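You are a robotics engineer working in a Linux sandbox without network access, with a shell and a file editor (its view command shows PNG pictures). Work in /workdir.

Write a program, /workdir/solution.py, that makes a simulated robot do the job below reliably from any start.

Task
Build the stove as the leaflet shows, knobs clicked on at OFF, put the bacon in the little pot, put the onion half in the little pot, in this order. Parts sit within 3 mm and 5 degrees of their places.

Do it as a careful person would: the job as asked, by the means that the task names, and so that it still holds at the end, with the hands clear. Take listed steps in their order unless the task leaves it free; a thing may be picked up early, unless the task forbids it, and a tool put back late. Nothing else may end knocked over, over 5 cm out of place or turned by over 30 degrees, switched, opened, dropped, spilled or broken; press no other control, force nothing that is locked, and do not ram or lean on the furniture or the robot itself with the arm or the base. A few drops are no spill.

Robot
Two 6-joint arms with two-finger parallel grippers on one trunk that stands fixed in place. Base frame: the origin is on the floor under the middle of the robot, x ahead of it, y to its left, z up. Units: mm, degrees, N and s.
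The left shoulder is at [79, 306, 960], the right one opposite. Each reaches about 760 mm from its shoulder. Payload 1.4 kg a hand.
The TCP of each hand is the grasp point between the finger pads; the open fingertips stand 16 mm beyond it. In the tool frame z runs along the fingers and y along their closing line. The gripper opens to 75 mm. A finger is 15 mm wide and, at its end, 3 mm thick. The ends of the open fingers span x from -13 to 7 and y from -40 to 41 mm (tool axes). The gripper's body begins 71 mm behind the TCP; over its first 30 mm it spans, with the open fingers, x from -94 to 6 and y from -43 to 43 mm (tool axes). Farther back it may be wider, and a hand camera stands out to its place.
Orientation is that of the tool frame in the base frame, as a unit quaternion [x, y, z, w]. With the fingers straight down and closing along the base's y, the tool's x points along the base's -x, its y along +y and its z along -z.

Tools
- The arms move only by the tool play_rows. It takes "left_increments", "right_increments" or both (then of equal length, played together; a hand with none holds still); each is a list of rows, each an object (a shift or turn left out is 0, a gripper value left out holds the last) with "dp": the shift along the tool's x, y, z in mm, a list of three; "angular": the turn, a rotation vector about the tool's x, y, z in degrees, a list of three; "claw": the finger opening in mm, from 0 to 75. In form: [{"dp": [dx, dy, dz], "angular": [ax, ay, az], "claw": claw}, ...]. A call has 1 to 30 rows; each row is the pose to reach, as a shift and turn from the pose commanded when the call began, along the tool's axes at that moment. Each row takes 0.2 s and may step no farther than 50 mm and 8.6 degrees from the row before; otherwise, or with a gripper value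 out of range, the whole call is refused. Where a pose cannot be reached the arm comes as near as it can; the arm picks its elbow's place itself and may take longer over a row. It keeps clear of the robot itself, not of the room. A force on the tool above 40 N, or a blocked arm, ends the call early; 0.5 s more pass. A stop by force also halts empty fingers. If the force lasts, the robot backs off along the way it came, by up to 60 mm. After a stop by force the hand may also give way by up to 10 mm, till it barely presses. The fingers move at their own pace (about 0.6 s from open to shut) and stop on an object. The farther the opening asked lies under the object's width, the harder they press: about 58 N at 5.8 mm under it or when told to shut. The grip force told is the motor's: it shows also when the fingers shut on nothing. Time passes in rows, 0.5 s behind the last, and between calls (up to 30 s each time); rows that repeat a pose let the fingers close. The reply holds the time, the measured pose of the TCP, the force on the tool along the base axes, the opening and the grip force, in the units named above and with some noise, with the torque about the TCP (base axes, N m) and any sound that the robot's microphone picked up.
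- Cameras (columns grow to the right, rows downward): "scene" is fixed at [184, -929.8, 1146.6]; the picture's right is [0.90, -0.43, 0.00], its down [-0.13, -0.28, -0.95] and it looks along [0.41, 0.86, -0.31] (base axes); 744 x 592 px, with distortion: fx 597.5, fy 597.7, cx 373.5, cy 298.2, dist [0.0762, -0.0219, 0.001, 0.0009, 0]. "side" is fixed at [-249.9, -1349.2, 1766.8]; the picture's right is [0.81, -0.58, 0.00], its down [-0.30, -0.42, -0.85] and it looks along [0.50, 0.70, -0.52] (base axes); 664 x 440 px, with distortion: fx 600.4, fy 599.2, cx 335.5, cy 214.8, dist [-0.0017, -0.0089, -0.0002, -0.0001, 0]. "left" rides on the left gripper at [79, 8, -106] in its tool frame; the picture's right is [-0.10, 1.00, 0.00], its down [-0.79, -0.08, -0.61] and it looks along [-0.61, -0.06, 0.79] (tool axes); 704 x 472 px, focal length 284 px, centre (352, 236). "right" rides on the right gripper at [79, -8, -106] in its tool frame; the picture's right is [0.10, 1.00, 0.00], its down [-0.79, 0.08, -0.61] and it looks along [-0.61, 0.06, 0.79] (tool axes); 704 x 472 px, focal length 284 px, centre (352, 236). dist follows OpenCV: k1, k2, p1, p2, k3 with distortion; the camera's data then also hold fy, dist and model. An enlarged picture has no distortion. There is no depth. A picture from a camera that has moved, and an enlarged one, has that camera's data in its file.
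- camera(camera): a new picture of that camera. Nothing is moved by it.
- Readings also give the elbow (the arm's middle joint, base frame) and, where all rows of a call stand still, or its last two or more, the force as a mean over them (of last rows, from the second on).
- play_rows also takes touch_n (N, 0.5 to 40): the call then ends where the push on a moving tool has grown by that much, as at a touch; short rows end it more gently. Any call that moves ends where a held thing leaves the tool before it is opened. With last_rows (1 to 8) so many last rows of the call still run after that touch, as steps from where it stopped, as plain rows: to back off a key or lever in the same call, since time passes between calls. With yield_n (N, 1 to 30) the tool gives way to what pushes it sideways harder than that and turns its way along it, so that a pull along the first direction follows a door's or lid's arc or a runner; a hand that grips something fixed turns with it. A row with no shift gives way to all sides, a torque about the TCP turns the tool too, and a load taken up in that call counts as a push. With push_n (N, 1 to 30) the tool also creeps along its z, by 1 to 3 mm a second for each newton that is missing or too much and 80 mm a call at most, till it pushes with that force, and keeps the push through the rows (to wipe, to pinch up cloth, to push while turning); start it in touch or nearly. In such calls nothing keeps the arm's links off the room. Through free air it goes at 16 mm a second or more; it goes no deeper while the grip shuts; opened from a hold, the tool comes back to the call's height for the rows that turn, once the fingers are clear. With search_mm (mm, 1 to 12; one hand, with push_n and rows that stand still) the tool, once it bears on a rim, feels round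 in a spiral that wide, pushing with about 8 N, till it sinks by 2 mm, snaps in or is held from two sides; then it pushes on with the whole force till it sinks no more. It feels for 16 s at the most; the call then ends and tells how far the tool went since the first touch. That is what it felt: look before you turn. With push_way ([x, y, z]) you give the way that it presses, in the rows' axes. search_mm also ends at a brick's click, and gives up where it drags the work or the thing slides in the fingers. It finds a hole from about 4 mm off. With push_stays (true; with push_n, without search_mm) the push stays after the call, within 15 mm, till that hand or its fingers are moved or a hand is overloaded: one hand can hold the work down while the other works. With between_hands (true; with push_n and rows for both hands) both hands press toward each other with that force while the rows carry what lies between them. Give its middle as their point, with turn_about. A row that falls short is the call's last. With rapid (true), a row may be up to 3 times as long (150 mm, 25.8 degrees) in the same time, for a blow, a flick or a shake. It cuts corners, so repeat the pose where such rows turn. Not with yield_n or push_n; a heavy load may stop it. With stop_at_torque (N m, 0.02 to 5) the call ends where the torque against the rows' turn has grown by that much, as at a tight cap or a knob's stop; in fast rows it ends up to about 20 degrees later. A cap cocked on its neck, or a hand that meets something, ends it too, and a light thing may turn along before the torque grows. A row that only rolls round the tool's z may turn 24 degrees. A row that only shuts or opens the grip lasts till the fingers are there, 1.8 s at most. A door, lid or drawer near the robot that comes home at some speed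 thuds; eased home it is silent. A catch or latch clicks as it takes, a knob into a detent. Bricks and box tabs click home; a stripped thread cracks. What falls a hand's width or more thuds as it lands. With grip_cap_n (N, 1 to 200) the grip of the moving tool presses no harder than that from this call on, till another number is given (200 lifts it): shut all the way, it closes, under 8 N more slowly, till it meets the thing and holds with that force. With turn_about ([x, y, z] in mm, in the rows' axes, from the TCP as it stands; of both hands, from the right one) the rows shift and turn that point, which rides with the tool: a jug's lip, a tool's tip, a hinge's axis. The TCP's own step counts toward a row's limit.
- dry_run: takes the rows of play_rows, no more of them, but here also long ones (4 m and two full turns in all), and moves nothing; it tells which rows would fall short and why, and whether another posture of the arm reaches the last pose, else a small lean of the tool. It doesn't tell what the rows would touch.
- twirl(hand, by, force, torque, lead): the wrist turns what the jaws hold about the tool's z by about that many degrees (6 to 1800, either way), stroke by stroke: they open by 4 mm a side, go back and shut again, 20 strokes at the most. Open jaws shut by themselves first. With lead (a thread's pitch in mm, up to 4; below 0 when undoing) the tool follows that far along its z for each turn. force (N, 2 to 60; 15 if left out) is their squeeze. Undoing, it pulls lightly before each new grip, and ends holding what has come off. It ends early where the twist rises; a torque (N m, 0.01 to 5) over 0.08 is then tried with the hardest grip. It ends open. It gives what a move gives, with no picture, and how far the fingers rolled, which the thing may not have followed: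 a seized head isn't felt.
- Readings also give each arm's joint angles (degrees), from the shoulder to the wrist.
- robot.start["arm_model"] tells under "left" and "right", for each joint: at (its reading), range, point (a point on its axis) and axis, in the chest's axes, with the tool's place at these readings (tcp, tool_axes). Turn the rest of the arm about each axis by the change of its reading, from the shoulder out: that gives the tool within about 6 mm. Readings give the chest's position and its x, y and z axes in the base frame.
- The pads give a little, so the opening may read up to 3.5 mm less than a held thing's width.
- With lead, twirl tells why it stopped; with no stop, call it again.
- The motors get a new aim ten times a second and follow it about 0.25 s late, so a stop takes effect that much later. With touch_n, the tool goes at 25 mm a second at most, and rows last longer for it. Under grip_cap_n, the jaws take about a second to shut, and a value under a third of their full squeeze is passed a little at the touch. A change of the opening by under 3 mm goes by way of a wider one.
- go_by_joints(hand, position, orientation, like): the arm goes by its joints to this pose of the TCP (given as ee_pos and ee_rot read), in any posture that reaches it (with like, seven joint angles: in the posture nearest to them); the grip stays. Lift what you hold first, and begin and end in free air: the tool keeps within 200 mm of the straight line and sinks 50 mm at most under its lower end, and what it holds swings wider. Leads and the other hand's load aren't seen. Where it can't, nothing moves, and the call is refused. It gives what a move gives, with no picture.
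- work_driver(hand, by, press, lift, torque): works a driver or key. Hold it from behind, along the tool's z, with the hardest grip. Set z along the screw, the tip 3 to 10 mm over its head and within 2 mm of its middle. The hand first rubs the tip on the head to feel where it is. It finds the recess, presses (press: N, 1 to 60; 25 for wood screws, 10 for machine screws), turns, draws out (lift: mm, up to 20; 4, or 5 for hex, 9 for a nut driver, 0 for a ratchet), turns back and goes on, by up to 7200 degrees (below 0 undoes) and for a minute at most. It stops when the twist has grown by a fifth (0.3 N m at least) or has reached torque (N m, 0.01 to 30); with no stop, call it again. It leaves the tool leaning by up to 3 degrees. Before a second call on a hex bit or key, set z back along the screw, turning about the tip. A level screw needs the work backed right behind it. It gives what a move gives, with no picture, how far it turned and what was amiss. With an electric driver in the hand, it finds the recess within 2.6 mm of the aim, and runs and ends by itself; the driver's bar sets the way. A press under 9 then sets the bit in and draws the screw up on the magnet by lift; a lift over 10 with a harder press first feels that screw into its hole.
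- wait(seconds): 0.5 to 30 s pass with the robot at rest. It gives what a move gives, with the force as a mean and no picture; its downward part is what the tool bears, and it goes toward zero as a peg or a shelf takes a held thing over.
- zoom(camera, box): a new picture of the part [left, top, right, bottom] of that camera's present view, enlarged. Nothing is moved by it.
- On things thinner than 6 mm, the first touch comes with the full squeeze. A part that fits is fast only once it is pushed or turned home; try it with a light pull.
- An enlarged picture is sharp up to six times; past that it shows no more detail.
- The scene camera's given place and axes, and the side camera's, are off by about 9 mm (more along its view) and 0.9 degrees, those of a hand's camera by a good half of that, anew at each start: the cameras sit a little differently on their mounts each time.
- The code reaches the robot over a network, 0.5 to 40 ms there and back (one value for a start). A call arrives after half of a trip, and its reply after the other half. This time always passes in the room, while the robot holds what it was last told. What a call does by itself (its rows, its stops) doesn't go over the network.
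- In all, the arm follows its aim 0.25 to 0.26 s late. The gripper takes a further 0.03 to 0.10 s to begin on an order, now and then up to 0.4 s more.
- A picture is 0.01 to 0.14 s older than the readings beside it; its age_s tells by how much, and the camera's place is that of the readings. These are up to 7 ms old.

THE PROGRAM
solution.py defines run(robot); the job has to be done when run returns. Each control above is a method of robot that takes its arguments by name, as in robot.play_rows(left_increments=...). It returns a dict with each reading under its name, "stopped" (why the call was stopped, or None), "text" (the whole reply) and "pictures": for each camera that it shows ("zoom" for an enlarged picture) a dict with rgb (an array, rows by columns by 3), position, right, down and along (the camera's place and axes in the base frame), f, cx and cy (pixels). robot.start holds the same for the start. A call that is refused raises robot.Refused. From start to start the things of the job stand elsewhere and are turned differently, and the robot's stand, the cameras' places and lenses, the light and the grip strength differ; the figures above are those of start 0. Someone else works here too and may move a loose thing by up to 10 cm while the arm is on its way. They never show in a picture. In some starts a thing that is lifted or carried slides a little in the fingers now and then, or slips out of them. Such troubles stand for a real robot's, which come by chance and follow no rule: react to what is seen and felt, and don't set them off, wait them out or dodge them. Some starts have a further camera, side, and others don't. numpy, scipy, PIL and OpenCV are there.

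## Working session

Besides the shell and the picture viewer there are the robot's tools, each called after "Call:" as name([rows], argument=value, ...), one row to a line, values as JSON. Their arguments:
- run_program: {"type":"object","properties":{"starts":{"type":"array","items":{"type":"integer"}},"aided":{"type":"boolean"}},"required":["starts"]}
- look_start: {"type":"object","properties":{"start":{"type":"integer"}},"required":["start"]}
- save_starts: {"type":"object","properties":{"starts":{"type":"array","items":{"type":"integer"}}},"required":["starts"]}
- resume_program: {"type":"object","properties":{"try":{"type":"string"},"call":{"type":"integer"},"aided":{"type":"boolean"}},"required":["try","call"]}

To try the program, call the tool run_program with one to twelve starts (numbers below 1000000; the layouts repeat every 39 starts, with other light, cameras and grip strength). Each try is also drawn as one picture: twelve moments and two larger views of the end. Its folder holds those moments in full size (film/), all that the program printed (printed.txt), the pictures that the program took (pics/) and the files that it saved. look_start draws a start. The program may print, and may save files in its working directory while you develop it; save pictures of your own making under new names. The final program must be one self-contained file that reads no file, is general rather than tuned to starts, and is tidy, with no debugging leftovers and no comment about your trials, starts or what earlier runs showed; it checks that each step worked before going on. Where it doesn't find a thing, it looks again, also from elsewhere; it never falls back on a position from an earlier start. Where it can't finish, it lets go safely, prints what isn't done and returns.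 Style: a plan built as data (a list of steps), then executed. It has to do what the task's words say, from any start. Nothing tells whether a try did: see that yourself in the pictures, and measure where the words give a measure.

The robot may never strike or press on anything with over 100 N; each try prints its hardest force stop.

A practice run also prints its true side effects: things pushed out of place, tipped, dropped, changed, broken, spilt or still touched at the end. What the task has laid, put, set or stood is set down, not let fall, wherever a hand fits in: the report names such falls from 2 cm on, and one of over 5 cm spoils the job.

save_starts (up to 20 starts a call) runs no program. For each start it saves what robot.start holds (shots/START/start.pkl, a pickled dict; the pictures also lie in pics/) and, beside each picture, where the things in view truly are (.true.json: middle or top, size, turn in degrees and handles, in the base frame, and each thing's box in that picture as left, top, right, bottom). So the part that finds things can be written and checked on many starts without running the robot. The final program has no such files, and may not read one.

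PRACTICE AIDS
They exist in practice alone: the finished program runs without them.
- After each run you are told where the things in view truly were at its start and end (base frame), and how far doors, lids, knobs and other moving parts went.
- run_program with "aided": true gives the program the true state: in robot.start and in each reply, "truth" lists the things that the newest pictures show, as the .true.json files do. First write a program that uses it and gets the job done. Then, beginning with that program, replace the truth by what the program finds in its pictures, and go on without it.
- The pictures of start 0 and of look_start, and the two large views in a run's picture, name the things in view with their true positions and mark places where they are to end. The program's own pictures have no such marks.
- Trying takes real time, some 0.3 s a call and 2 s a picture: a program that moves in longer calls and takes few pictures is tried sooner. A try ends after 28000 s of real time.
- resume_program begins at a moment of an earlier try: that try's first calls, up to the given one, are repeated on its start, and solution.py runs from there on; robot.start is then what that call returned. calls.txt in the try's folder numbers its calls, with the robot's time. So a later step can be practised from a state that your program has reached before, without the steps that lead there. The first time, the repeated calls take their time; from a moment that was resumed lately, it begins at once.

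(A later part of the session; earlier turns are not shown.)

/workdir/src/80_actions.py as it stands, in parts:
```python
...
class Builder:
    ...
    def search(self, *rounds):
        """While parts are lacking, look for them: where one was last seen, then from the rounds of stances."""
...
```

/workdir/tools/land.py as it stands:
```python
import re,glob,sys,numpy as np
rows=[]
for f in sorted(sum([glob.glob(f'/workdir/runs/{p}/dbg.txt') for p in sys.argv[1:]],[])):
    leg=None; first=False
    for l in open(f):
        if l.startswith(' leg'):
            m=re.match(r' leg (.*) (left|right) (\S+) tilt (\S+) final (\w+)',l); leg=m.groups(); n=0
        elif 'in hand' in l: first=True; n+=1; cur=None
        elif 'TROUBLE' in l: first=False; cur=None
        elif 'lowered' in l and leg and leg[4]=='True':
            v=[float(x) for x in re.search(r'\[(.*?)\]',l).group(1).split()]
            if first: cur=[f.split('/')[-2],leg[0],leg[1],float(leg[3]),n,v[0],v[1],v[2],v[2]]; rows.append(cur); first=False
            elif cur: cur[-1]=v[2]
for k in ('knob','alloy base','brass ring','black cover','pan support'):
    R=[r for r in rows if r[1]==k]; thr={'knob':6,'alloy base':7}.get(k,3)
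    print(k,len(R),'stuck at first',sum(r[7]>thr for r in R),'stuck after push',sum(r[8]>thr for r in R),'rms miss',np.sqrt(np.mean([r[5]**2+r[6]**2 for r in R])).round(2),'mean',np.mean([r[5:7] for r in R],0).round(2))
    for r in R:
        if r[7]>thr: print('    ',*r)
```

```bash
cd /workdir; cat > tools/acc.py <<'E'
import re,glob,sys,numpy as np,collections
D=collections.defaultdict(list)
for f in sorted(sum([glob.glob(f'/workdir/runs/{p}/dbg.txt') for p in sys.argv[1:]],[])):
    prev=None; n=0
    for l in open(f):
        if l.startswith('STEP'): n=0
        if ' check #' in l:
            m=re.search(r'#(\d+) (\D+) (\S+) (\d+) \[(.*?)\]',l); prev=(m.group(2),float(m.group(3)),np.array(m.group(5).split(),float),m.group(1)); n+=1
        elif 'TRUE' in l and prev and prev[1]>.45:
            m=re.search(r'\[(.*?)\] z (\S+) yaw (\S+)',l); t=np.array(m.group(1).split(),float)
            D[prev[0],min(n,2)].append(np.r_[prev[2][:2]-t,prev[2][5]-float(m.group(3)),t,prev[2][2]])
for k in sorted(D):
    a=np.array(D[k]); print(k,len(a),'err mean',a[:,:3].mean(0).round(2),'sd',a[:,:3].std(0).round(2),'max',np.abs(a[:,:3]).max(0).round(1),'true rms',np.sqrt((a[:,3:5]**2).sum(1).mean()).round(2),'z',a[:,5].mean().round(2),a[:,5].std().round(2))
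E
python tools/acc.py '025*'; python tools/land.py '025*'
```

```text
('alloy base', 1) 10 err mean [0.32 0.14 0.  ] sd [0.36 0.46 0.  ] max [0.8 1.  0. ] true rms 0.61 z 0.36 0.49
('black cover', 1) 11 err mean [0.06 0.28 0.  ] sd [0.5  0.78 0.  ] max [0.9 1.5 0. ] true rms 1.56 z -0.08 0.53
('black cover', 2) 5 err mean [-0.36  1.28  0.  ] sd [0.95 0.43 0.  ] max [2.2 1.9 0. ] true rms 1.8 z -0.57 0.38
('brass ring', 1) 10 err mean [0.36 1.13 0.  ] sd [0.69 0.34 0.  ] max [1.4 1.6 0. ] true rms 1.14 z -0.07 0.45
('knob', 1) 11 err mean [0.19 0.52 0.75] sd [0.59 0.84 1.36] max [1.1 2.  2.3] true rms 0.34 z -0.43 0.54
('pan support', 1) 10 err mean [ 0.23  0.73 -0.08] sd [0.61 0.74 0.34] max [1.2 2.2 0.7] true rms 1.32 z 0.12 0.58
('pan support', 2) 1 err mean [ 0.11  2.5  -0.44] sd [0. 0. 0.] max [0.1 2.5 0.4] true rms 1.0 z -0.53 0.0
knob 14 stuck at first 2 stuck after push 1 rms miss 1.87 mean [1.12 0.  ]
     025_start0 knob left 28.0 1 0.68 -0.45 10.82 -0.58
     025_start16 knob left 27.0 1 4.8 -0.78 12.35 12.28
alloy base 10 stuck at first 0 stuck after push 0 rms miss 0.72 mean [0.04 0.01]
brass ring 15 stuck at first 6 stuck after push 6 rms miss 0.89 mean [-0.06  0.13]
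     025_start0 brass ring right 53.0 1 1.53 0.83 4.29 4.1
     025_start0 brass ring right 53.0 2 1.1 0.47 5.12 3.8
     025_start0 brass ring right 53.0 3 0.69 0.27 5.4 5.28
     025_start0 brass ring right 53.0 4 0.5 -0.1 4.08 3.87
     025_start0 brass ring right 53.0 5 0.45 -0.44 6.05 4.38
     025_start0 brass ring right 53.0 6 -0.25 0.59 6.01 3.36
black cover 11 stuck at first 0 stuck after push 0 rms miss 0.67 mean [-0.4  -0.37]
pan support 10 stuck at first 0 stuck after push 0 rms miss 0.87 mean [-0.4   0.24]
```

```bash
cd /workdir && wc src/*.py && cat src/00_head.py src/10_geometry.py src/20_shapes_core.py src/25_things.py
```

```text
    13     44    301 src/00_head.py
    95    292   2582 src/10_geometry.py
   133    929   7209 src/20_shapes_core.py
   162   1246   9256 src/25_things.py
   190   1290  10348 src/30_vision_core.py
    93    641   5289 src/35_colours.py
    79    532   3837 src/40_kinematics.py
    61    435   3161 src/45_gripper.py
   291   1683  15080 src/50_arm.py
   147    887   7251 src/55_scene.py
   164   1274   9651 src/60_seeing.py
   123    920   6596 src/70_planning.py
   431   2499  22680 src/80_actions.py
    33    260   1967 src/90_run.py
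  2015  12932 105208 total
"""Build the table stove as its leaflet shows, then put the bacon and the onion half in the little pot."""

import itertools
import math
import re
from collections import namedtuple

import cv2
import numpy as np
from scipy.ndimage import maximum_filter
from scipy.spatial.transform import Rotation


# ---------------------------------------------------------------- geometry

UP = np.array([0.0, 0.0, 1.0])


def turn(vector):
    """Rotation matrix of a rotation vector given in degrees."""
    return cv2.Rodrigues(np.radians(np.asarray(vector, float)))[0]


def rot_x(angle):
    c, s = math.cos(math.radians(angle)), math.sin(math.radians(angle))
    return np.array([[1, 0, 0], [0, c, -s], [0, s, c]])


def rot_y(angle):
    c, s = math.cos(math.radians(angle)), math.sin(math.radians(angle))
    return np.array([[c, 0, s], [0, 1, 0], [-s, 0, c]])


def rot_z(angle):
    c, s = math.cos(math.radians(angle)), math.sin(math.radians(angle))
    return np.array([[c, -s, 0], [s, c, 0], [0, 0, 1]])


def pointing(azimuth, tilt):
    """Tool axes with the fingers down, leant by tilt towards the azimuth and closing across it."""
    return rot_z(azimuth) @ rot_y(180 - tilt)


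def turn_of(rotation):
    """Rotation vector, in degrees, of a rotation matrix."""
    return np.degrees(Rotation.from_matrix(rotation).as_rotvec())


def pose(rotation=None, position=None):
    result = np.eye(4)
    if rotation is not None:
        result[:3, :3] = rotation
    if position is not None:
        result[:3, 3] = position
    return result


def shift(x=0.0, y=0.0, z=0.0):
    return pose(None, (x, y, z))


def inverse(frame):
    return pose(frame[:3, :3].T, -frame[:3, :3].T @ frame[:3, 3])


def carry(frame, points):
    return np.asarray(points, float) @ frame[:3, :3].T + frame[:3, 3]


def nudged(frame, step):
    """The frame shifted by step[:3] and turned about its own origin by step[3:], in the outer axes."""
    return pose(turn(step[3:]) @ frame[:3, :3], frame[:3, 3] + step[:3])


def difference(frame, start):
    """The step that nudged() needs to take start to frame."""
    return np.r_[frame[:3, 3] - start[:3, 3], turn_of(frame[:3, :3] @ start[:3, :3].T)]


def lever(axes, offset):
    """How a point at an offset shifts and turns for each step along and about the axes."""
    return np.block([[axes, np.radians(np.cross(axes.T, offset).T)], [np.zeros((3, 3)), axes]])


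def unit(vectors):
    return vectors / np.maximum(np.linalg.norm(vectors, axis=-1, keepdims=True), 1e-9)


def length(vector):
    return float(np.linalg.norm(vector))


def wrap(angle, period=360.0):
    return (angle + period / 2) % period - period / 2


def heading(vector):
    return math.degrees(math.atan2(vector[1], vector[0]))


def yaw_of(frame):
    return heading(frame[:3, 0])


def lean_of(frame):
    return math.degrees(math.acos(min(1.0, max(-1.0, frame[2, 2]))))


# ---------------------------------------------------------------- shapes

class Shape:
    """A rigid thing in its own frame: the edges that a camera sees, and the solids that hide them.

    An edge sample is a row of: point, tangent, the normals of its two faces, the radius by which it
    is rounded, its weight as an outline and its weight as a crease.
    """

    def __init__(self, spacing):
        self.spacing = spacing
        self.edges = np.zeros((0, 15))
        self.cones = []
        self.solids = []

    def add_edges(self, *columns):
        count = len(columns[0])
        parts = [np.broadcast_to(c, (count, 3)) for c in columns[:4]]
        parts += [np.full((count, 1), float(c)) for c in columns[4:]]
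        self.edges = np.vstack([self.edges, np.hstack(parts)])

    def line(self, a, b, normal, other, radius=0.0, crease=1.0, spacing=None):
        a, b = np.asarray(a, float), np.asarray(b, float)
        count = max(1, round(length(b - a) / (spacing or self.spacing)))
        points = a + (np.arange(count)[:, None] + 0.5) / count * (b - a)
        self.add_edges(points, unit(b - a), normal, other, radius, 1.0, crease)

    def lathe(self, profile, at=(0, 0, 0), spacing=None):
        """A solid of revolution. Its profile is a closed loop of (radius, height, crease weight) that runs
        outward along the underside, up the outside and inward over the top."""
        at, spacing = np.asarray(at, float), spacing or self.spacing
        loop = np.array(profile, float)
        along = np.roll(loop[:, :2], -1, 0) - loop[:, :2]
        normals = unit(along[:, ::-1] * [1, -1])
        for i, (radius, height, crease) in enumerate(loop):
            if radius > 0 and crease >= 0:
                count = 4 * max(3, round(radius * math.pi / 2 / spacing))
                angle = (np.arange(count) + 0.5) * 2 * math.pi / count
                out = np.c_[np.cos(angle), np.sin(angle), np.zeros(count)]
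                faces = [n[0] * out + n[1] * UP for n in (normals[i - 1], normals[i])]
                self.add_edges(at + radius * out + height * UP, np.cross(UP, out), *faces, 0.0, 1.0, crease)
            if normals[i, 0] > 0.3 and length(along[i]) > 0.6 * spacing:
                self.cones.append((at, loop[i, :2], along[i], normals[i], round(length(along[i]) / spacing)))
        low, size = loop[:, 1].min(), np.array([loop[:, 0].max(), np.ptp(loop[:, 1])])
        mask = np.zeros((int(size[1] * 4) + 5, int(size[0] * 4) + 3), np.uint8)
        cv2.fillPoly(mask, [np.round((loop[:, :2] - [0, low - 0.5]) * 4).astype(np.int32)], 1)
        inside = cv2.distanceTransform(mask, cv2.DIST_L2, 3) > 2.2

        def hides(points, eye):
            rays = unit(eye - points)
            middle, reach = at + (low + size[1] / 2) * UP, math.hypot(size[0], size[1] / 2)
            nearest = ((middle - points) * rays).sum(1)
            half = reach ** 2 - ((middle - points) ** 2).sum(1) + nearest ** 2
            hit = np.flatnonzero((half > 0) & (nearest + reach > 0))
            half = np.sqrt(half[hit])
            first, last = np.maximum(nearest[hit] - half, 0.8), np.maximum(nearest[hit] + half, 0.8)
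            steps = first[:, None] + (last - first)[:, None] * np.linspace(0, 1, 48) ** 1.3
            probe = points[hit, None] + rays[hit, None] * steps[..., None] - at
            col = np.minimum(np.hypot(probe[..., 0], probe[..., 1]) * 4 + 0.5, mask.shape[1] - 1)
            row = np.clip((probe[..., 2] - low + 0.5) * 4 + 0.5, 0, mask.shape[0] - 1)
            hidden = np.zeros(len(points), bool)
            hidden[hit] = inside[row.astype(int), col.astype(int)].any(1)
            return hidden

        self.solids.append(hides)
        return self

    def prism(self, outline, low, high, frame=np.eye(4), radius=0.0, crease=1.0, foot=True):
        """A convex outline (counter-clockwise, in the frame's x and y) drawn out from low to high."""
        outline = np.array(outline, float)
        sides = unit((np.roll(outline, -1, 0) - outline)[:, ::-1] * [1, -1])
        before = np.roll(sides, 1, 0)
        core = outline - radius * (sides + before) / (1 + (sides * before).sum(1, keepdims=True))
        rotation = frame[:3, :3]
        normals, axis = np.c_[sides, np.zeros(len(sides))] @ rotation.T, rotation[:, 2]
        bottom, top = (carry(frame, np.c_[core, np.full(len(core), z)]) for z in (low + radius, high - radius))
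        for i in range(len(core)):
            self.line(bottom[i], top[i], normals[i - 1], normals[i], radius, crease)
            self.line(top[i - 1], top[i], normals[i - 1], axis, radius, crease)
            if foot:
                self.line(bottom[i - 1], bottom[i], normals[i - 1], -axis, radius, crease)
        planes = np.vstack([normals, axis, -axis])
        offsets = (planes * np.vstack([top, top[0], bottom[0]])).sum(1) + 0.6 * radius - 0.3
        self.solids.append(convex_solid(planes, offsets))
        return self

    def box(self, x, y, z, **more):
        return self.prism([(x[0], y[0]), (x[1], y[0]), (x[1], y[1]), (x[0], y[1])], *z, **more)

    def hides(self, points, eye):
        hidden = np.zeros(len(points), bool)
        for solid in self.solids:
            hidden |= solid(points, eye)
        return hidden

    def contour(self, eye):
        """Points, tangents and weights of the edges in sight from the eye, and for outlines the way out."""
        e = self.edges
        sight = unit(eye - e[:, :3])
        first, second = (e[:, 6:9] * sight).sum(1) > 0, (e[:, 9:12] * sight).sum(1) > 0
        between = unit(e[:, 6:9] + e[:, 9:12])
        across = unit(np.cross(e[:, 3:6], sight))
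        across *= np.sign((across * between).sum(1, keepdims=True))
        outline = (first != second)[:, None]
        weights = np.where(first != second, e[:, 13], e[:, 14] * (first & second))
        rows = [np.c_[e[:, :3] + e[:, 12:13] * np.where(outline, across, between), e[:, 3:6], across * outline, weights]]
        for at, start, along, normal, count in self.cones:
            x, y, z = eye - at
            cosine = (start[0] - normal[1] * (z - start[1]) / normal[0]) / max(math.hypot(x, y), 1e-6)
            if abs(cosine) < 1:
                steps = start + (np.arange(count)[:, None] + 0.5) / count * along
                for side in (-1, 1):
                    angle = math.atan2(y, x) + side * math.acos(cosine)
                    basis = np.array([[math.cos(angle), math.sin(angle), 0], UP])
                    rest = np.r_[unit(along) @ basis, normal @ basis, 1.0]
                    rows.append(np.c_[at + steps @ basis, np.tile(rest, (count, 1))])
        rows = np.vstack(rows)
        rows = rows[rows[:, 9] > 0]
        return rows[~self.hides(rows[:, :3], eye)]


def convex_solid(planes, offsets):
    """The test whether the solid planes @ p <= offsets lies between points and an eye."""
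    def hides(points, eye):
        room = offsets - points @ planes.T
        rate = (eye - points) @ planes.T
        meet = room / np.where(np.abs(rate) < 1e-9, 1e-9, rate)
        enters = np.where(rate < 0, meet, 0.0).max(1).clip(0)
        leaves = np.where(rate >= 0, meet, 1.0).min(1).clip(None, 1)
        return enters < leaves
    return hides


# ---------------------------------------------------------------- the things of the job

# What the hand has to keep clear of: a rounded rectangle (or only its wall), solid from its top downward.
Block = namedtuple("Block", "frame top half radius wall", defaults=((0.0, 0.0), 0.0, 0.0))

# A way to hold a part: at which azimuths, how wide it is there, how high the fingertips stand on it, and
# where the pads lie along and across the tool's azimuth.
Way = namedtuple("Way", "azimuths width tips outward aside", defaults=(0.0, 0.0))

# All tool poses round a part and their costs, by azimuth and variant, with each variant's width.
Holds = namedtuple("Holds", "poses costs widths")

# A kind of part. Its frame lies in the middle of its underside, and it looks the same after a turn by
# period (0 if round). Its weight and the squeeze that it bears are in N.
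Kind = namedtuple("Kind", "name shape blocks radius height period weight squeeze holds colours")

HOME = np.eye(4)
AZIMUTHS, ALL_ROUND = range(0, 360, 5), range(0, 360, 10)
TILTS = (-45, -36, -27, -19, -10, 0, 8, 16, 22, 28, 33, 37, 41, 44, 47, 50, 53)
STOVE_HEIGHT, STOVE_HALF = 52.0, (165.0, 105.0)
BURNERS, STEMS = ((-82.0, 28.0), (82.0, 28.0)), ((-45.0, -76.0), (45.0, -76.0))
BOARD_HALF, BOARD_HEIGHT, BOARD_WALL = (160.0, 130.0), 9.0, (10.0, 39.0)
POT_FLOOR, POT_FLOOR_RADIUS = 4.0, 55.8
FIRM, GENTLE = 200, 14


def holds(*ways, tilts=TILTS):
    poses, costs, widths = [], [], []
    for way, tilt in itertools.product(ways, tilts):
        for rank, tip in enumerate(way.tips):
            axes = pointing(0, tilt)
            height = tip + 5.5 * math.cos(math.radians(tilt)) + 6.0 * abs(math.sin(math.radians(tilt)))
            tool = pose(axes, [way.outward, way.aside, height] - 10.5 * axes[:, 2])
            poses.append([pose(rot_z(azimuth)) @ tool for azimuth in AZIMUTHS])
            costs.append(np.where(np.isin(AZIMUTHS, way.azimuths), 2.0 * rank + ((tilt - 10) / 22) ** 2, np.inf))
            widths.append(way.width)
    return Holds(np.swapaxes(poses, 0, 1), np.transpose(costs), np.array(widths))


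def circle(radius, height, count=12):
    angles = (np.arange(count) + 0.5) * 2 * math.pi / count
    return np.c_[radius * np.cos(angles), radius * np.sin(angles), np.full(count, height)]


def rectangle(x, y, height):
    """Points along the sides of a rectangle of these half lengths."""
    marks = np.linspace(-0.85, 0.85, 5)
    return np.array([(a * x, b * y, height) for k in marks for end in (-1, 1) for a, b in ((k, end), (end, k))])


def stove_shape():
    shape = Shape(5).box((-165, 165), (-104.8, 104.8), (-45, 0), radius=4, crease=0, foot=False)
    for x, y in BURNERS:
        shape.lathe([(0, 0, -1), (54.9, 0, 0.5), (54.9, 3.6, 0.3), (53.1, 4.9, 0), (0, 4.9, -1)], (x, y, 0), 3)
        shape.lathe([(0, 4.9, -1), (9.9, 4.9, 0), (9.9, 17, 0.5), (7.2, 19.2, 1), (0, 19.2, -1)], (x, y, 0), 1.5)
    for x, y in STEMS:
        shape.lathe([(0, 0, -1), (7.9, 0, 1), (7.9, 3, 1), (2.9, 3, -1), (2.9, 14.9, 0), (2, 16, 0), (0, 16, -1)],
                    (x, y, 0), 1.5)
    return shape


def board_shape():
    (x, y), (thickness, height) = BOARD_HALF, BOARD_WALL
    return Shape(6).box((-x, x), (-y, y), (0, BOARD_HEIGHT)).box((x - thickness, x), (-y, y), (0, height), foot=False)


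def knob_kind():
    shape = Shape(1.5).lathe([(0, 0, -1), (15.9, 0, 1), (15.9, 13.3, 0.5), (14.6, 15.7, 0.5), (0, 15.7, -1)])
    shape.box((-4.1, 4.1), (-15.2, 15.2), (13.7, 26.6), radius=1.2, crease=0.2, foot=False)
    pointer = [(-1.5, 2, 26.6), (1.5, 2, 26.6), (1.5, 14.3, 26.6), (-1.5, 14.3, 26.6)]
    for i in range(4):
        shape.line(pointer[i - 1], pointer[i], UP, UP, crease=2, spacing=1)
    return Kind("knob", shape, [Block(HOME, 27, radius=16)], 16, 27, 360, 0.2, FIRM, holds(Way(ALL_ROUND, 32, (4, 7))),
                [(circle(10, 13), "black brown"), (circle(27, 12), "not black")])


def base_kind():
    shape = Shape(2).lathe([(10.5, 0, -1), (29, 0, 0.5), (29, 11.15, 1), (16.35, 11.15, 0.7), (16.35, 16.1, 1),
                            (15, 18.2, 1), (10.5, 18.2, 1)])
    return Kind("alloy base", shape, [Block(HOME, 11, radius=28.5), Block(HOME, 18, radius=16.2)], 28.5, 18, 0, 0.6, FIRM,
                holds(Way(ALL_ROUND, 57, (3, 5))), [(circle(22, 11), "grey white"), (circle(39, 9), "not grey white")])


def ring_kind():
    shape = Shape(2).lathe([(17.3, 0, 0.5), (26.1, 0, 0.5), (26.1, 10.5, 0.5), (25.65, 11.25, 0.5), (18.15, 11.25, 1),
                            (17.3, 10.1, 1)])
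    return Kind("brass ring", shape, [Block(HOME, 12, radius=25.5)], 25.5, 12, 0, 0.8, FIRM,
                holds(Way(ALL_ROUND, 51, (3, 5))), [(circle(21, 9), "brass"), (circle(36, 8), "not brass")])


def cover_kind():
    shape = Shape(2).lathe([(0, 0, -1), (15, 0, 0), (15, 5.1, -1), (27.8, 5.1, 1), (27.8, 12.5, 0.5), (0, 14, -1)])
    return Kind("black cover", shape, [Block(HOME, 14, radius=28)], 28, 14, 0, 1.0, FIRM,
                holds(Way(ALL_ROUND, 56, (3, 5))), [(circle(21, 12), "black grey"), (circle(39, 10), "not black grey")])


def support_kind():
    shape, blocks = Shape(3).lathe([(56.6, 0, 0), (63.4, 0, 0), (63.4, 6.6, 0.2), (56.6, 6.6, 0.2)]), []
    diagonals = (45, 135, 225, 315)
    for angle in diagonals:
        upright = pose(rot_z(angle) @ rot_x(90))
        shape.prism([(56.9, 6.6), (62.9, 6.6), (62.9, 49.4), (56.9, 49.4)], -3.2, 3.2, upright, 0.5, 0)
        shape.prism([(31.3, 42.5), (57.9, 33.3), (57.9, 49.4), (31.3, 49.4)], -3.2, 3.2, upright, 0.5, 0)
        blocks.append(Block(pose(rot_z(angle)) @ shift(46.4), 50, (15.6, 3.2)))
    blocks.append(Block(HOME, 7, radius=59.1, wall=3.4))
    return Kind("pan support", shape, blocks, 62.5, 50, 90, 2.0, FIRM,
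                holds(Way(diagonals, 6.4, (31,), outward=-53), Way(diagonals, 6.4, (31,), outward=50)),
                [(circle(59, 4, 24), "black brown"), (circle(74, 4), "not black"), (circle(42, 4), "not black")])


def pot_kind():
    shape = Shape(2).lathe([(0, 0, -1), (53.2, 0, 0), (60, 12.6, 0), (60.2, 53.2, -1), (61.2, 53.7, 0), (61.2, 55.7, 0),
                            (60.2, 56.2, 0), (58.4, 55.2, 1.5), (56.7, 4, -1), (0, 4, -1)], spacing=4)
    blocks = [Block(HOME, 57, radius=59, wall=3.5), Block(HOME, POT_FLOOR, radius=59)]
    for angle in (0, 180):
        shape.box((58.6, 77.8), (-17.5, 17.5), (42.6, 50.5), frame=pose(rot_z(angle)), radius=2, crease=0)
        blocks.append(Block(pose(rot_z(angle)) @ shift(69), 50.5, (9, 17.4)))
    off_handles = [azimuth for azimuth in AZIMUTHS if abs(wrap(azimuth, 180)) <= 50]
    return Kind("little pot", shape, blocks, 61, 56, 180, 5.5, FIRM,
                holds(*[Way(off_handles, 3.5, (39,), aside=aside) for aside in (-59.3, 59.3)], tilts=TILTS[4:]),
                [(circle(46, 54), "cream board grey"), (circle(59, 25, 24), "red")])


def bacon_kind(lying):
    """The piece of bacon, lying as this rotation turns it."""
    x, y, height = np.abs(lying @ [38, 30, 27])
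    shape = Shape(1.5)
    for layer in ((-13.2, 0.0), (0.0, 7.3), (7.3, 13.2)):
        shape.box((-18.6, 18.6), (-14.7, 14.7), layer, frame=pose(lying, UP * height / 2), radius=1.0, crease=0.4)
    tips = (height / 2 - 5, height - 11)
    return Kind("bacon", shape, [Block(HOME, height, (x / 2, y / 2))], math.hypot(x, y) / 2, height,
                180 if lying[2, 2] > 0.5 else 360, 0.3, GENTLE, holds(Way((0, 180), y, tips), Way((90, 270), x, tips)),
                [(circle(10, 22), "brown red black grey"), (circle(36, 14), "not brown red black grey")])


def onion_kind():
    dome = [(22 * math.cos(a), 4.5 + 23.7 * math.sin(a), 0) for a in np.radians(range(0, 90, 12))]
    shape = Shape(2).lathe([(0, 0, -1), (21, 0, 1), *dome, (3.5, 28.2, 1), (0, 28.2, -1)])
    return Kind("onion half", shape, [Block(HOME, 28, radius=22)], 22, 28, 0, 0.3, GENTLE,
                holds(Way(ALL_ROUND, 44, (2.5, 4.5))),
                [(circle(13, 15), "white cream grey"), (circle(33, 12), "not white cream grey")])


STOVE, BOARD = stove_shape(), board_shape()
STOVE_BLOCKS = [Block(HOME, 0, STOVE_HALF)] + [
    Block(shift(*at), top, radius=radius) for places, tiers in ((BURNERS, ((55, 5), (10, 19))), (STEMS, ((8, 3), (4, 16))))
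    for at in places for radius, top in tiers]
STOVE_COLOURS = [(rectangle(150, 92, 0), "white grey"), (rectangle(200, 140, 0), "not white")] + [
    (circle(38, 5, 6) + [*at, 0], "not board table") for at in BURNERS]
BOARD_BLOCKS = [Block(HOME, BOARD_HEIGHT, BOARD_HALF),
                Block(shift(BOARD_HALF[0] - BOARD_WALL[0] / 2), BOARD_WALL[1], (BOARD_WALL[0] / 2, BOARD_HALF[1]))]
BOARD_OUTLINE = np.array([(1, 1, 1), (-1, 1, 1), (-1, -1, 1), (1, -1, 1)]) * (*BOARD_HALF, BOARD_HEIGHT)
KNOB, BASE, RING, COVER, SUPPORT, POT, ONION = (
    make() for make in (knob_kind, base_kind, ring_kind, cover_kind, support_kind, pot_kind, onion_kind))
BACON, BACON_ON_SIDE, BACON_ON_END = (bacon_kind(lying) for lying in (np.eye(3), rot_x(90), rot_y(90)))
FOOD = (BACON.name, ONION.name)

# The parts on the table, each with its ways of lying and its number, the easiest to tell first.
PARTS = (((POT,), 1), ((RING,), 2), ((SUPPORT,), 2), ((BASE,), 2), ((COVER,), 2), ((KNOB,), 2), ((ONION,), 1),
         ((BACON, BACON_ON_SIDE, BACON_ON_END), 1))
```

```bash
cd /workdir && cat src/70_planning.py src/55_scene.py
```

```text
# ---------------------------------------------------------------- choosing holds and routes

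HOVER, FINGER_GAP = 50.0, 4.0
RELAY_COST, UNSAFE_COST = 9.0, 70.0

# Heights above the pot's floor at which food may be let go where the hand does not fit in, with their costs.
DROPS, LONGEST_FALL = ((0, 0), (7, 2), (13, 4), (17, 8), (24, 24), (32, 30), (39, 38)), 42

# A place for a part: its pose on the stove, the turns that are as good, how high above it the part meets its
# guide, and its cost.
Goal = namedtuple("Goal", "seat turns entry cost")

# One carry. hold is the tool's pose on the part, landing the part's pose on the stove when it is set down.
Leg = namedtuple("Leg", "cost arm hold width landing entry final")


def crowding(blocks, tools, width):
    """The cost of each tool pose from how near the hand comes to obstacles."""
    free = gaps(blocks, tools, hand_points(width), enough=10.0)
    return (1.5 * np.maximum(3 - free, 0) ** 2 + (10 - free) / 10).sum(0)


def opening(blocks, tool, width):
    """How far to open the fingers round a part, so that they have room on both their sides."""
    least = crowding(blocks, tool[None], width + 2 * FINGER_GAP)
    for gap in (10.0, 8.0, 6.0, 5.0):
        if crowding(blocks, tool[None], width + 3 * gap) < least + 1:
            return min(width + 2 * gap, OPEN)
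    return width + 2 * FINGER_GAP


def posture_costs(arm, tools):
    """The cost of each tool pose from how awkward it is for the arm; endless if out of reach."""
    joints, raised = arm.joints_for(tools), arm.joints_for(shift(z=0.6 * HOVER) @ tools)
    elbow, sway, roll = (joints[..., k] - arm.offsets[k] for k in (2, 4, 5))
    costs = (np.maximum(62 - elbow, elbow - 130).clip(0) / 14) ** 2 + ((sway - 90) / 30) ** 2 + (roll / 70) ** 2
    for failed in arm.shunned:
        near = np.linalg.norm(tools[:, :3, 3] - failed[:3, 3], axis=1) < 30
        costs += 8 * near * np.exp(6 * ((tools[:, :3, :3] * failed[:3, :3]).sum((1, 2)) - 3))
    return np.where((arm.spare(joints) > 4) & (arm.spare(raised) > 1), costs, np.inf)


def hold_costs(arms, kind, frame, turns, blocks):
    """The cost of each hold on a part that stands at frame and is turned, by turn, arm, azimuth and variant."""
    tools, allowed = frame @ kind.holds.poses, np.isfinite(kind.holds.costs)
    wanted = np.any([np.roll(allowed, angle // AZIMUTHS.step, 0) for angle in turns], 0)
    costs = np.full((len(arms), *wanted.shape), np.inf)
    costs[:, wanted] = [posture_costs(arm, tools[wanted]) for arm in arms]
    for width in np.unique(kind.holds.widths) if blocks else ():
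        chosen = (costs.min(0) < 25) & (kind.holds.widths == width)
        costs[:, chosen] += crowding(blocks, tools[chosen], width + 2 * FINGER_GAP)
        costs[:, ~chosen & (kind.holds.widths == width)] = np.inf
    return np.array([np.roll(costs, -angle // AZIMUTHS.step, 1) for angle in turns])


def leant(kind, place, lean):
    """The pose of a part that touches down at a place with its top leant towards the robot."""
    rotation = rot_y(-lean)
    height = kind.radius * rotation[2, 0] + kind.height / 2 * rotation[2, 2]
    return pose(rotation, place + height * UP) @ shift(z=-kind.height / 2)


def plan_leg(scene, arms, thing, goals):
    """The next carry on a part's cheapest way to one of its goals.

    Where no hand can take it there in one hold, it is first set down where it can be taken anew.
    """
    kind, blocks = thing.kind, scene.blocks(thing)
    take = hold_costs(arms, kind, thing.frame, [0], blocks)[0] + kind.holds.costs
    take += [np.abs(arm.joints_for(thing.frame @ kind.holds.poses) - arm.joints).sum(-1).clip(0, 90) / 30
             for arm in arms]

    def cheapest(costs, goal, final):
        which, arm, azimuth, variant = np.unravel_index(np.argmin(costs), costs.shape)
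        return Leg(costs.min(), arms[arm], kind.holds.poses[azimuth, variant], kind.holds.widths[variant],
                   goal.seat @ pose(rot_z(goal.turns[which])), goal.entry, final)

    legs, finish = [], np.full_like(take, np.inf)
    for goal in sorted(goals, key=lambda goal: goal.cost):
        if goal.cost < finish.min() + 4:
            put = 2 * hold_costs(arms, kind, scene.stove @ goal.seat, goal.turns, blocks) + goal.cost
            legs.append(cheapest(take + put, goal, True))
            finish = np.minimum(finish, put.min(0) + kind.holds.costs)

    def relay(spot, lean, obstacles):
        seat, turns = leant(kind, spot, lean), range(0, 360 if lean else kind.period or 360, 10)
        there = hold_costs(arms, kind, shift(*spot), turns, obstacles)
        onward = (there + finish).min((1, 2, 3), keepdims=True) + RELAY_COST + lean
        there = hold_costs(arms, kind, seat, turns, obstacles) if lean else there
        return cheapest(take + there + onward, Goal(inverse(scene.stove) @ seat, turns, 0.0, 0.0), False)

    for lean in (0, 20):
        if min(leg.cost for leg in legs) > take.min() + finish.min() + RELAY_COST + lean:
            bounds = sorted(((relay(spot, lean, []).cost, *spot) for spot in scene.free_spots(thing)))
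            for bound, *spot in bounds[:25]:
                if bound + 2 < min(leg.cost for leg in legs):
                    legs.append(relay(np.array(spot), lean, blocks))
    return min(legs, key=lambda leg: leg.cost)


def goals_in_pot(scene, kind):
    """Places in the pot for a piece of food, with room left for another; low, level and far ones cost least."""
    floor = carry(scene.stove @ scene.pot.frame, POT_FLOOR * UP)
    inside = [(other, frame[:3, 3]) for other, frame in scene.things(*scene.loose) if other.name in FOOD]
    places = np.vstack([circle(POT_FLOOR_RADIUS - kind.radius - 4, 0), circle(19, 0)[:12 * bool(inside)]])
    goals = []
    for place, (drop, fall_cost), lean in itertools.product(places, DROPS, (0, 18, 36)):
        touch = max((other.radius + kind.radius + 1 - length((there - floor - place)[:2]) for other, there in inside),
                    default=0)
        cost = max(touch, 0) ** 2 / 2 if inside else 1 - place[0] / length(place)
        seat = inverse(scene.stove) @ leant(kind, floor + place + drop * UP, lean)
        fall = carry(seat, UP * kind.height / 2)[2] - kind.height / 2 - scene.pot.frame[2, 3] - POT_FLOOR
        if fall < LONGEST_FALL:
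            goals.append(Goal(seat, ALL_ROUND, POT.height - POT_FLOOR - drop, cost + fall_cost + lean / 2.5))
    return goals


def goals_of(scene, step, kind):
    if step.seat is None:
        return goals_in_pot(scene, kind)
    return [Goal(step.seat, range(0, 360, kind.period or 10), step.entry, 0.0)]


# ---------------------------------------------------------------- what stands where

ROBOT_BLOCKS = [Block(shift(30), 900, (125, 430), 10)] + [
    Block(pose(None, shoulder(side)), 100, radius=70) for side in SIDES.values()]
WORKTOP = 740.0
FAR = (3000.0, 3000.0)


class Thing:
    """A part: loose, with its pose in the base frame, or built in, with its pose on the stove."""

    def __init__(self, kind, frame):
        self.kind, self.frame = kind, frame


def beside(block, points):
    """How far points lie outside a block's outline, and how high above its top."""
    local = carry(inverse(block.frame), points)
    outside = np.abs(local[..., :2]) - block.half
    distance = np.linalg.norm(np.maximum(outside, 0), axis=-1) + np.minimum(outside.max(-1), 0) - block.radius
    return np.abs(distance) - block.wall if block.wall else distance, local[..., 2] - block.top


def placed(blocks, frame):
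    return [block._replace(frame=frame @ block.frame) for block in blocks]


def gaps(blocks, tools, points, enough=30.0):
    """The gap between each block and points (with their padding) that ride with each of the tool poses."""
    world = points[:, :3] @ tools[:, :3, :3].transpose(0, 2, 1) + tools[:, None, :3, 3]
    result = np.full((len(blocks), len(tools)), enough)
    x, y, z = world.transpose(2, 0, 1).astype(np.float32)
    margin = (points[:, 3] + enough).astype(np.float32)
    for row, block in zip(result, blocks):
        (a, b, c), (cx, cy, cz) = block.frame[:3, 2].tolist(), block.frame[:3, 3].tolist()
        size = math.hypot(*block.half) + block.radius + block.wall + margin + 40 * math.hypot(a, b)
        near = ((np.abs(x - cx) < size) & (np.abs(y - cy) < size)
                & (a * x + b * y + c * z < a * cx + b * cy + c * cz + block.top + margin))
        which, point = np.nonzero(near)
        np.minimum.at(row, which, np.maximum(*beside(block, world[which, point])) - points[point, 3])
    return result


class Scene:
    """All that the robot knows of the table."""

    def __init__(self, calibration):
        self.calibration, self.boards, self.loose, self.built = calibration, [], [], []

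    @property
    def stove(self):
        return self.calibration.stove

    @property
    def table(self):
        return self.stove[2, 3] - STOVE_HEIGHT

    @property
    def pot(self):
        return next(thing for thing in self.built if thing.kind is POT)

    def things(self, *without):
        """Kind and pose in the base frame of each part."""
        return ([(thing.kind, thing.frame) for thing in self.loose if thing not in without]
                + [(thing.kind, self.stove @ thing.frame) for thing in self.built if thing not in without])

    def build_in(self, thing, seat):
        self.loose.remove(thing)
        self.built.append(thing)
        thing.frame = seat

    def lacking(self, name=None):
        """How many parts, or how many of that name, are not known."""
        known = [kind.name for kind, _ in self.things()]
        return sum(number - known.count(kinds[0].name) for kinds, number in PARTS if name in (None, kinds[0].name))

    def taken(self, kind, frame):
        """Whether a known part is in the way of one that would lie there."""
        return any(length((place - frame)[:2, 3]) < 0.82 * (other.radius + kind.radius) for other, place in self.things())

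    def bodies(self, *without):
        return [(kind.shape, frame) for kind, frame in self.things(*without)]

    def extent(self):
        """Two corners of the part of the table that the stove and the boards take up."""
        corners = np.vstack([carry(self.stove, rectangle(*STOVE_HALF, 0))]
                            + [carry(board, rectangle(*BOARD_HALF, 0)) for board in self.boards])
        return corners.min(0)[:2], corners.max(0)[:2]

    def blocks(self, without=None):
        """All obstacles. The hand stays in front of the leaflet and the clutter, and near the boards."""
        low, high = self.extent()
        blocks = ROBOT_BLOCKS + placed(STOVE_BLOCKS, self.stove) + [
            Block(HOME, self.table, FAR),
            Block(pose(rot_y(-63), (high[0] + 25, 0, self.table)), 0, FAR),
            Block(pose(rot_x(90), (0, high[1] + 170, 0)), 0, FAR),
            Block(pose(rot_x(-90), (0, low[1] - 300, 0)), 0, FAR)]
        for board in self.boards:
            blocks += placed(BOARD_BLOCKS, board)
        for kind, frame in self.things(without):
            blocks += placed(kind.blocks, frame)
        return blocks

    def ledges(self):
        """The level faces over the table on which a part may lie: the boards, the stove and what is built on it."""
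        built = [Block(self.stove @ thing.frame, POT_FLOOR if thing.kind is POT else thing.kind.height,
                       radius=thing.kind.radius) for thing in self.built if thing.kind.name not in FOOD]
        return [BOARD_BLOCKS[0]._replace(frame=at) for at in self.boards] + placed(STOVE_BLOCKS, self.stove) + built

    def grounded(self, places):
        """Points on the surface at these places (x, y)."""
        points = np.concatenate([places, np.full_like(places[..., :1], self.table)], -1)
        for ledge in self.ledges():
            points[..., 2] = np.where(beside(ledge, points)[0] < 0, ledge.frame[2, 3] + ledge.top, points[..., 2])
        return points

    def rests(self, kind, place, yaw):
        """The poses in which a part may lie about there: flat, or leaning on a board's edge."""
        round_about = self.grounded(place[:2] + np.vstack([circle(11, 0), 0 * UP])[:, :2])
        frames = [pose(rot_z(yaw), (*place[:2], level)) for level in np.unique(round_about[:, 2])]
        for ledge in self.ledges()[:len(self.boards)]:
            distance, *steps = beside(ledge, np.r_[place[:2], 0] + np.eye(4, 3, -1)[:3])[0]
            outward = unit(np.r_[np.array(steps) - distance, 0])
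            profile = kind.shape.edges[:, :3] @ np.c_[outward @ rot_z(yaw), UP]
            extent = -profile[profile[:, 1] < BOARD_HEIGHT - 1, 0].min()
            for lean in range(3, 40) if -8 < distance < extent + 3 else ():
                away, height = (profile @ rot_z(lean)[:2, :2]).T
                if (height[away < -np.clip(distance, 2, extent - 3)] - height.min() > BOARD_HEIGHT - 0.3).all():
                    rotation = turn(np.cross(UP, outward) * lean) @ rot_z(yaw)
                    frames.append(pose(rotation, (*place[:2], self.table - height.min())))
                    break
        return frames

    def free_spots(self, thing):
        """Flat places between and on the boards where a part can be set down for a while."""
        low, high = self.extent()
        radius = thing.kind.radius
        spots = self.grounded(floor_grid(low + [radius - 35, radius], high - radius, 30).reshape(-1, 2))
        rim = self.grounded(spots[:, None, :2] + circle(radius + 6, 0)[:, :2])
        free = (np.ptp(rim[..., 2], axis=1) < 1) & (spots[:, 2] < self.table + 2 * BOARD_HEIGHT)
        for block in self.blocks(thing):
            distance, height = beside(block, spots)
            free &= (distance > radius + (14 if thing.kind is not POT else 26)) | (height > -1) | (
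                (height > -BOARD_HEIGHT - 1) & (distance > radius + 6))
        return spots[free]
```

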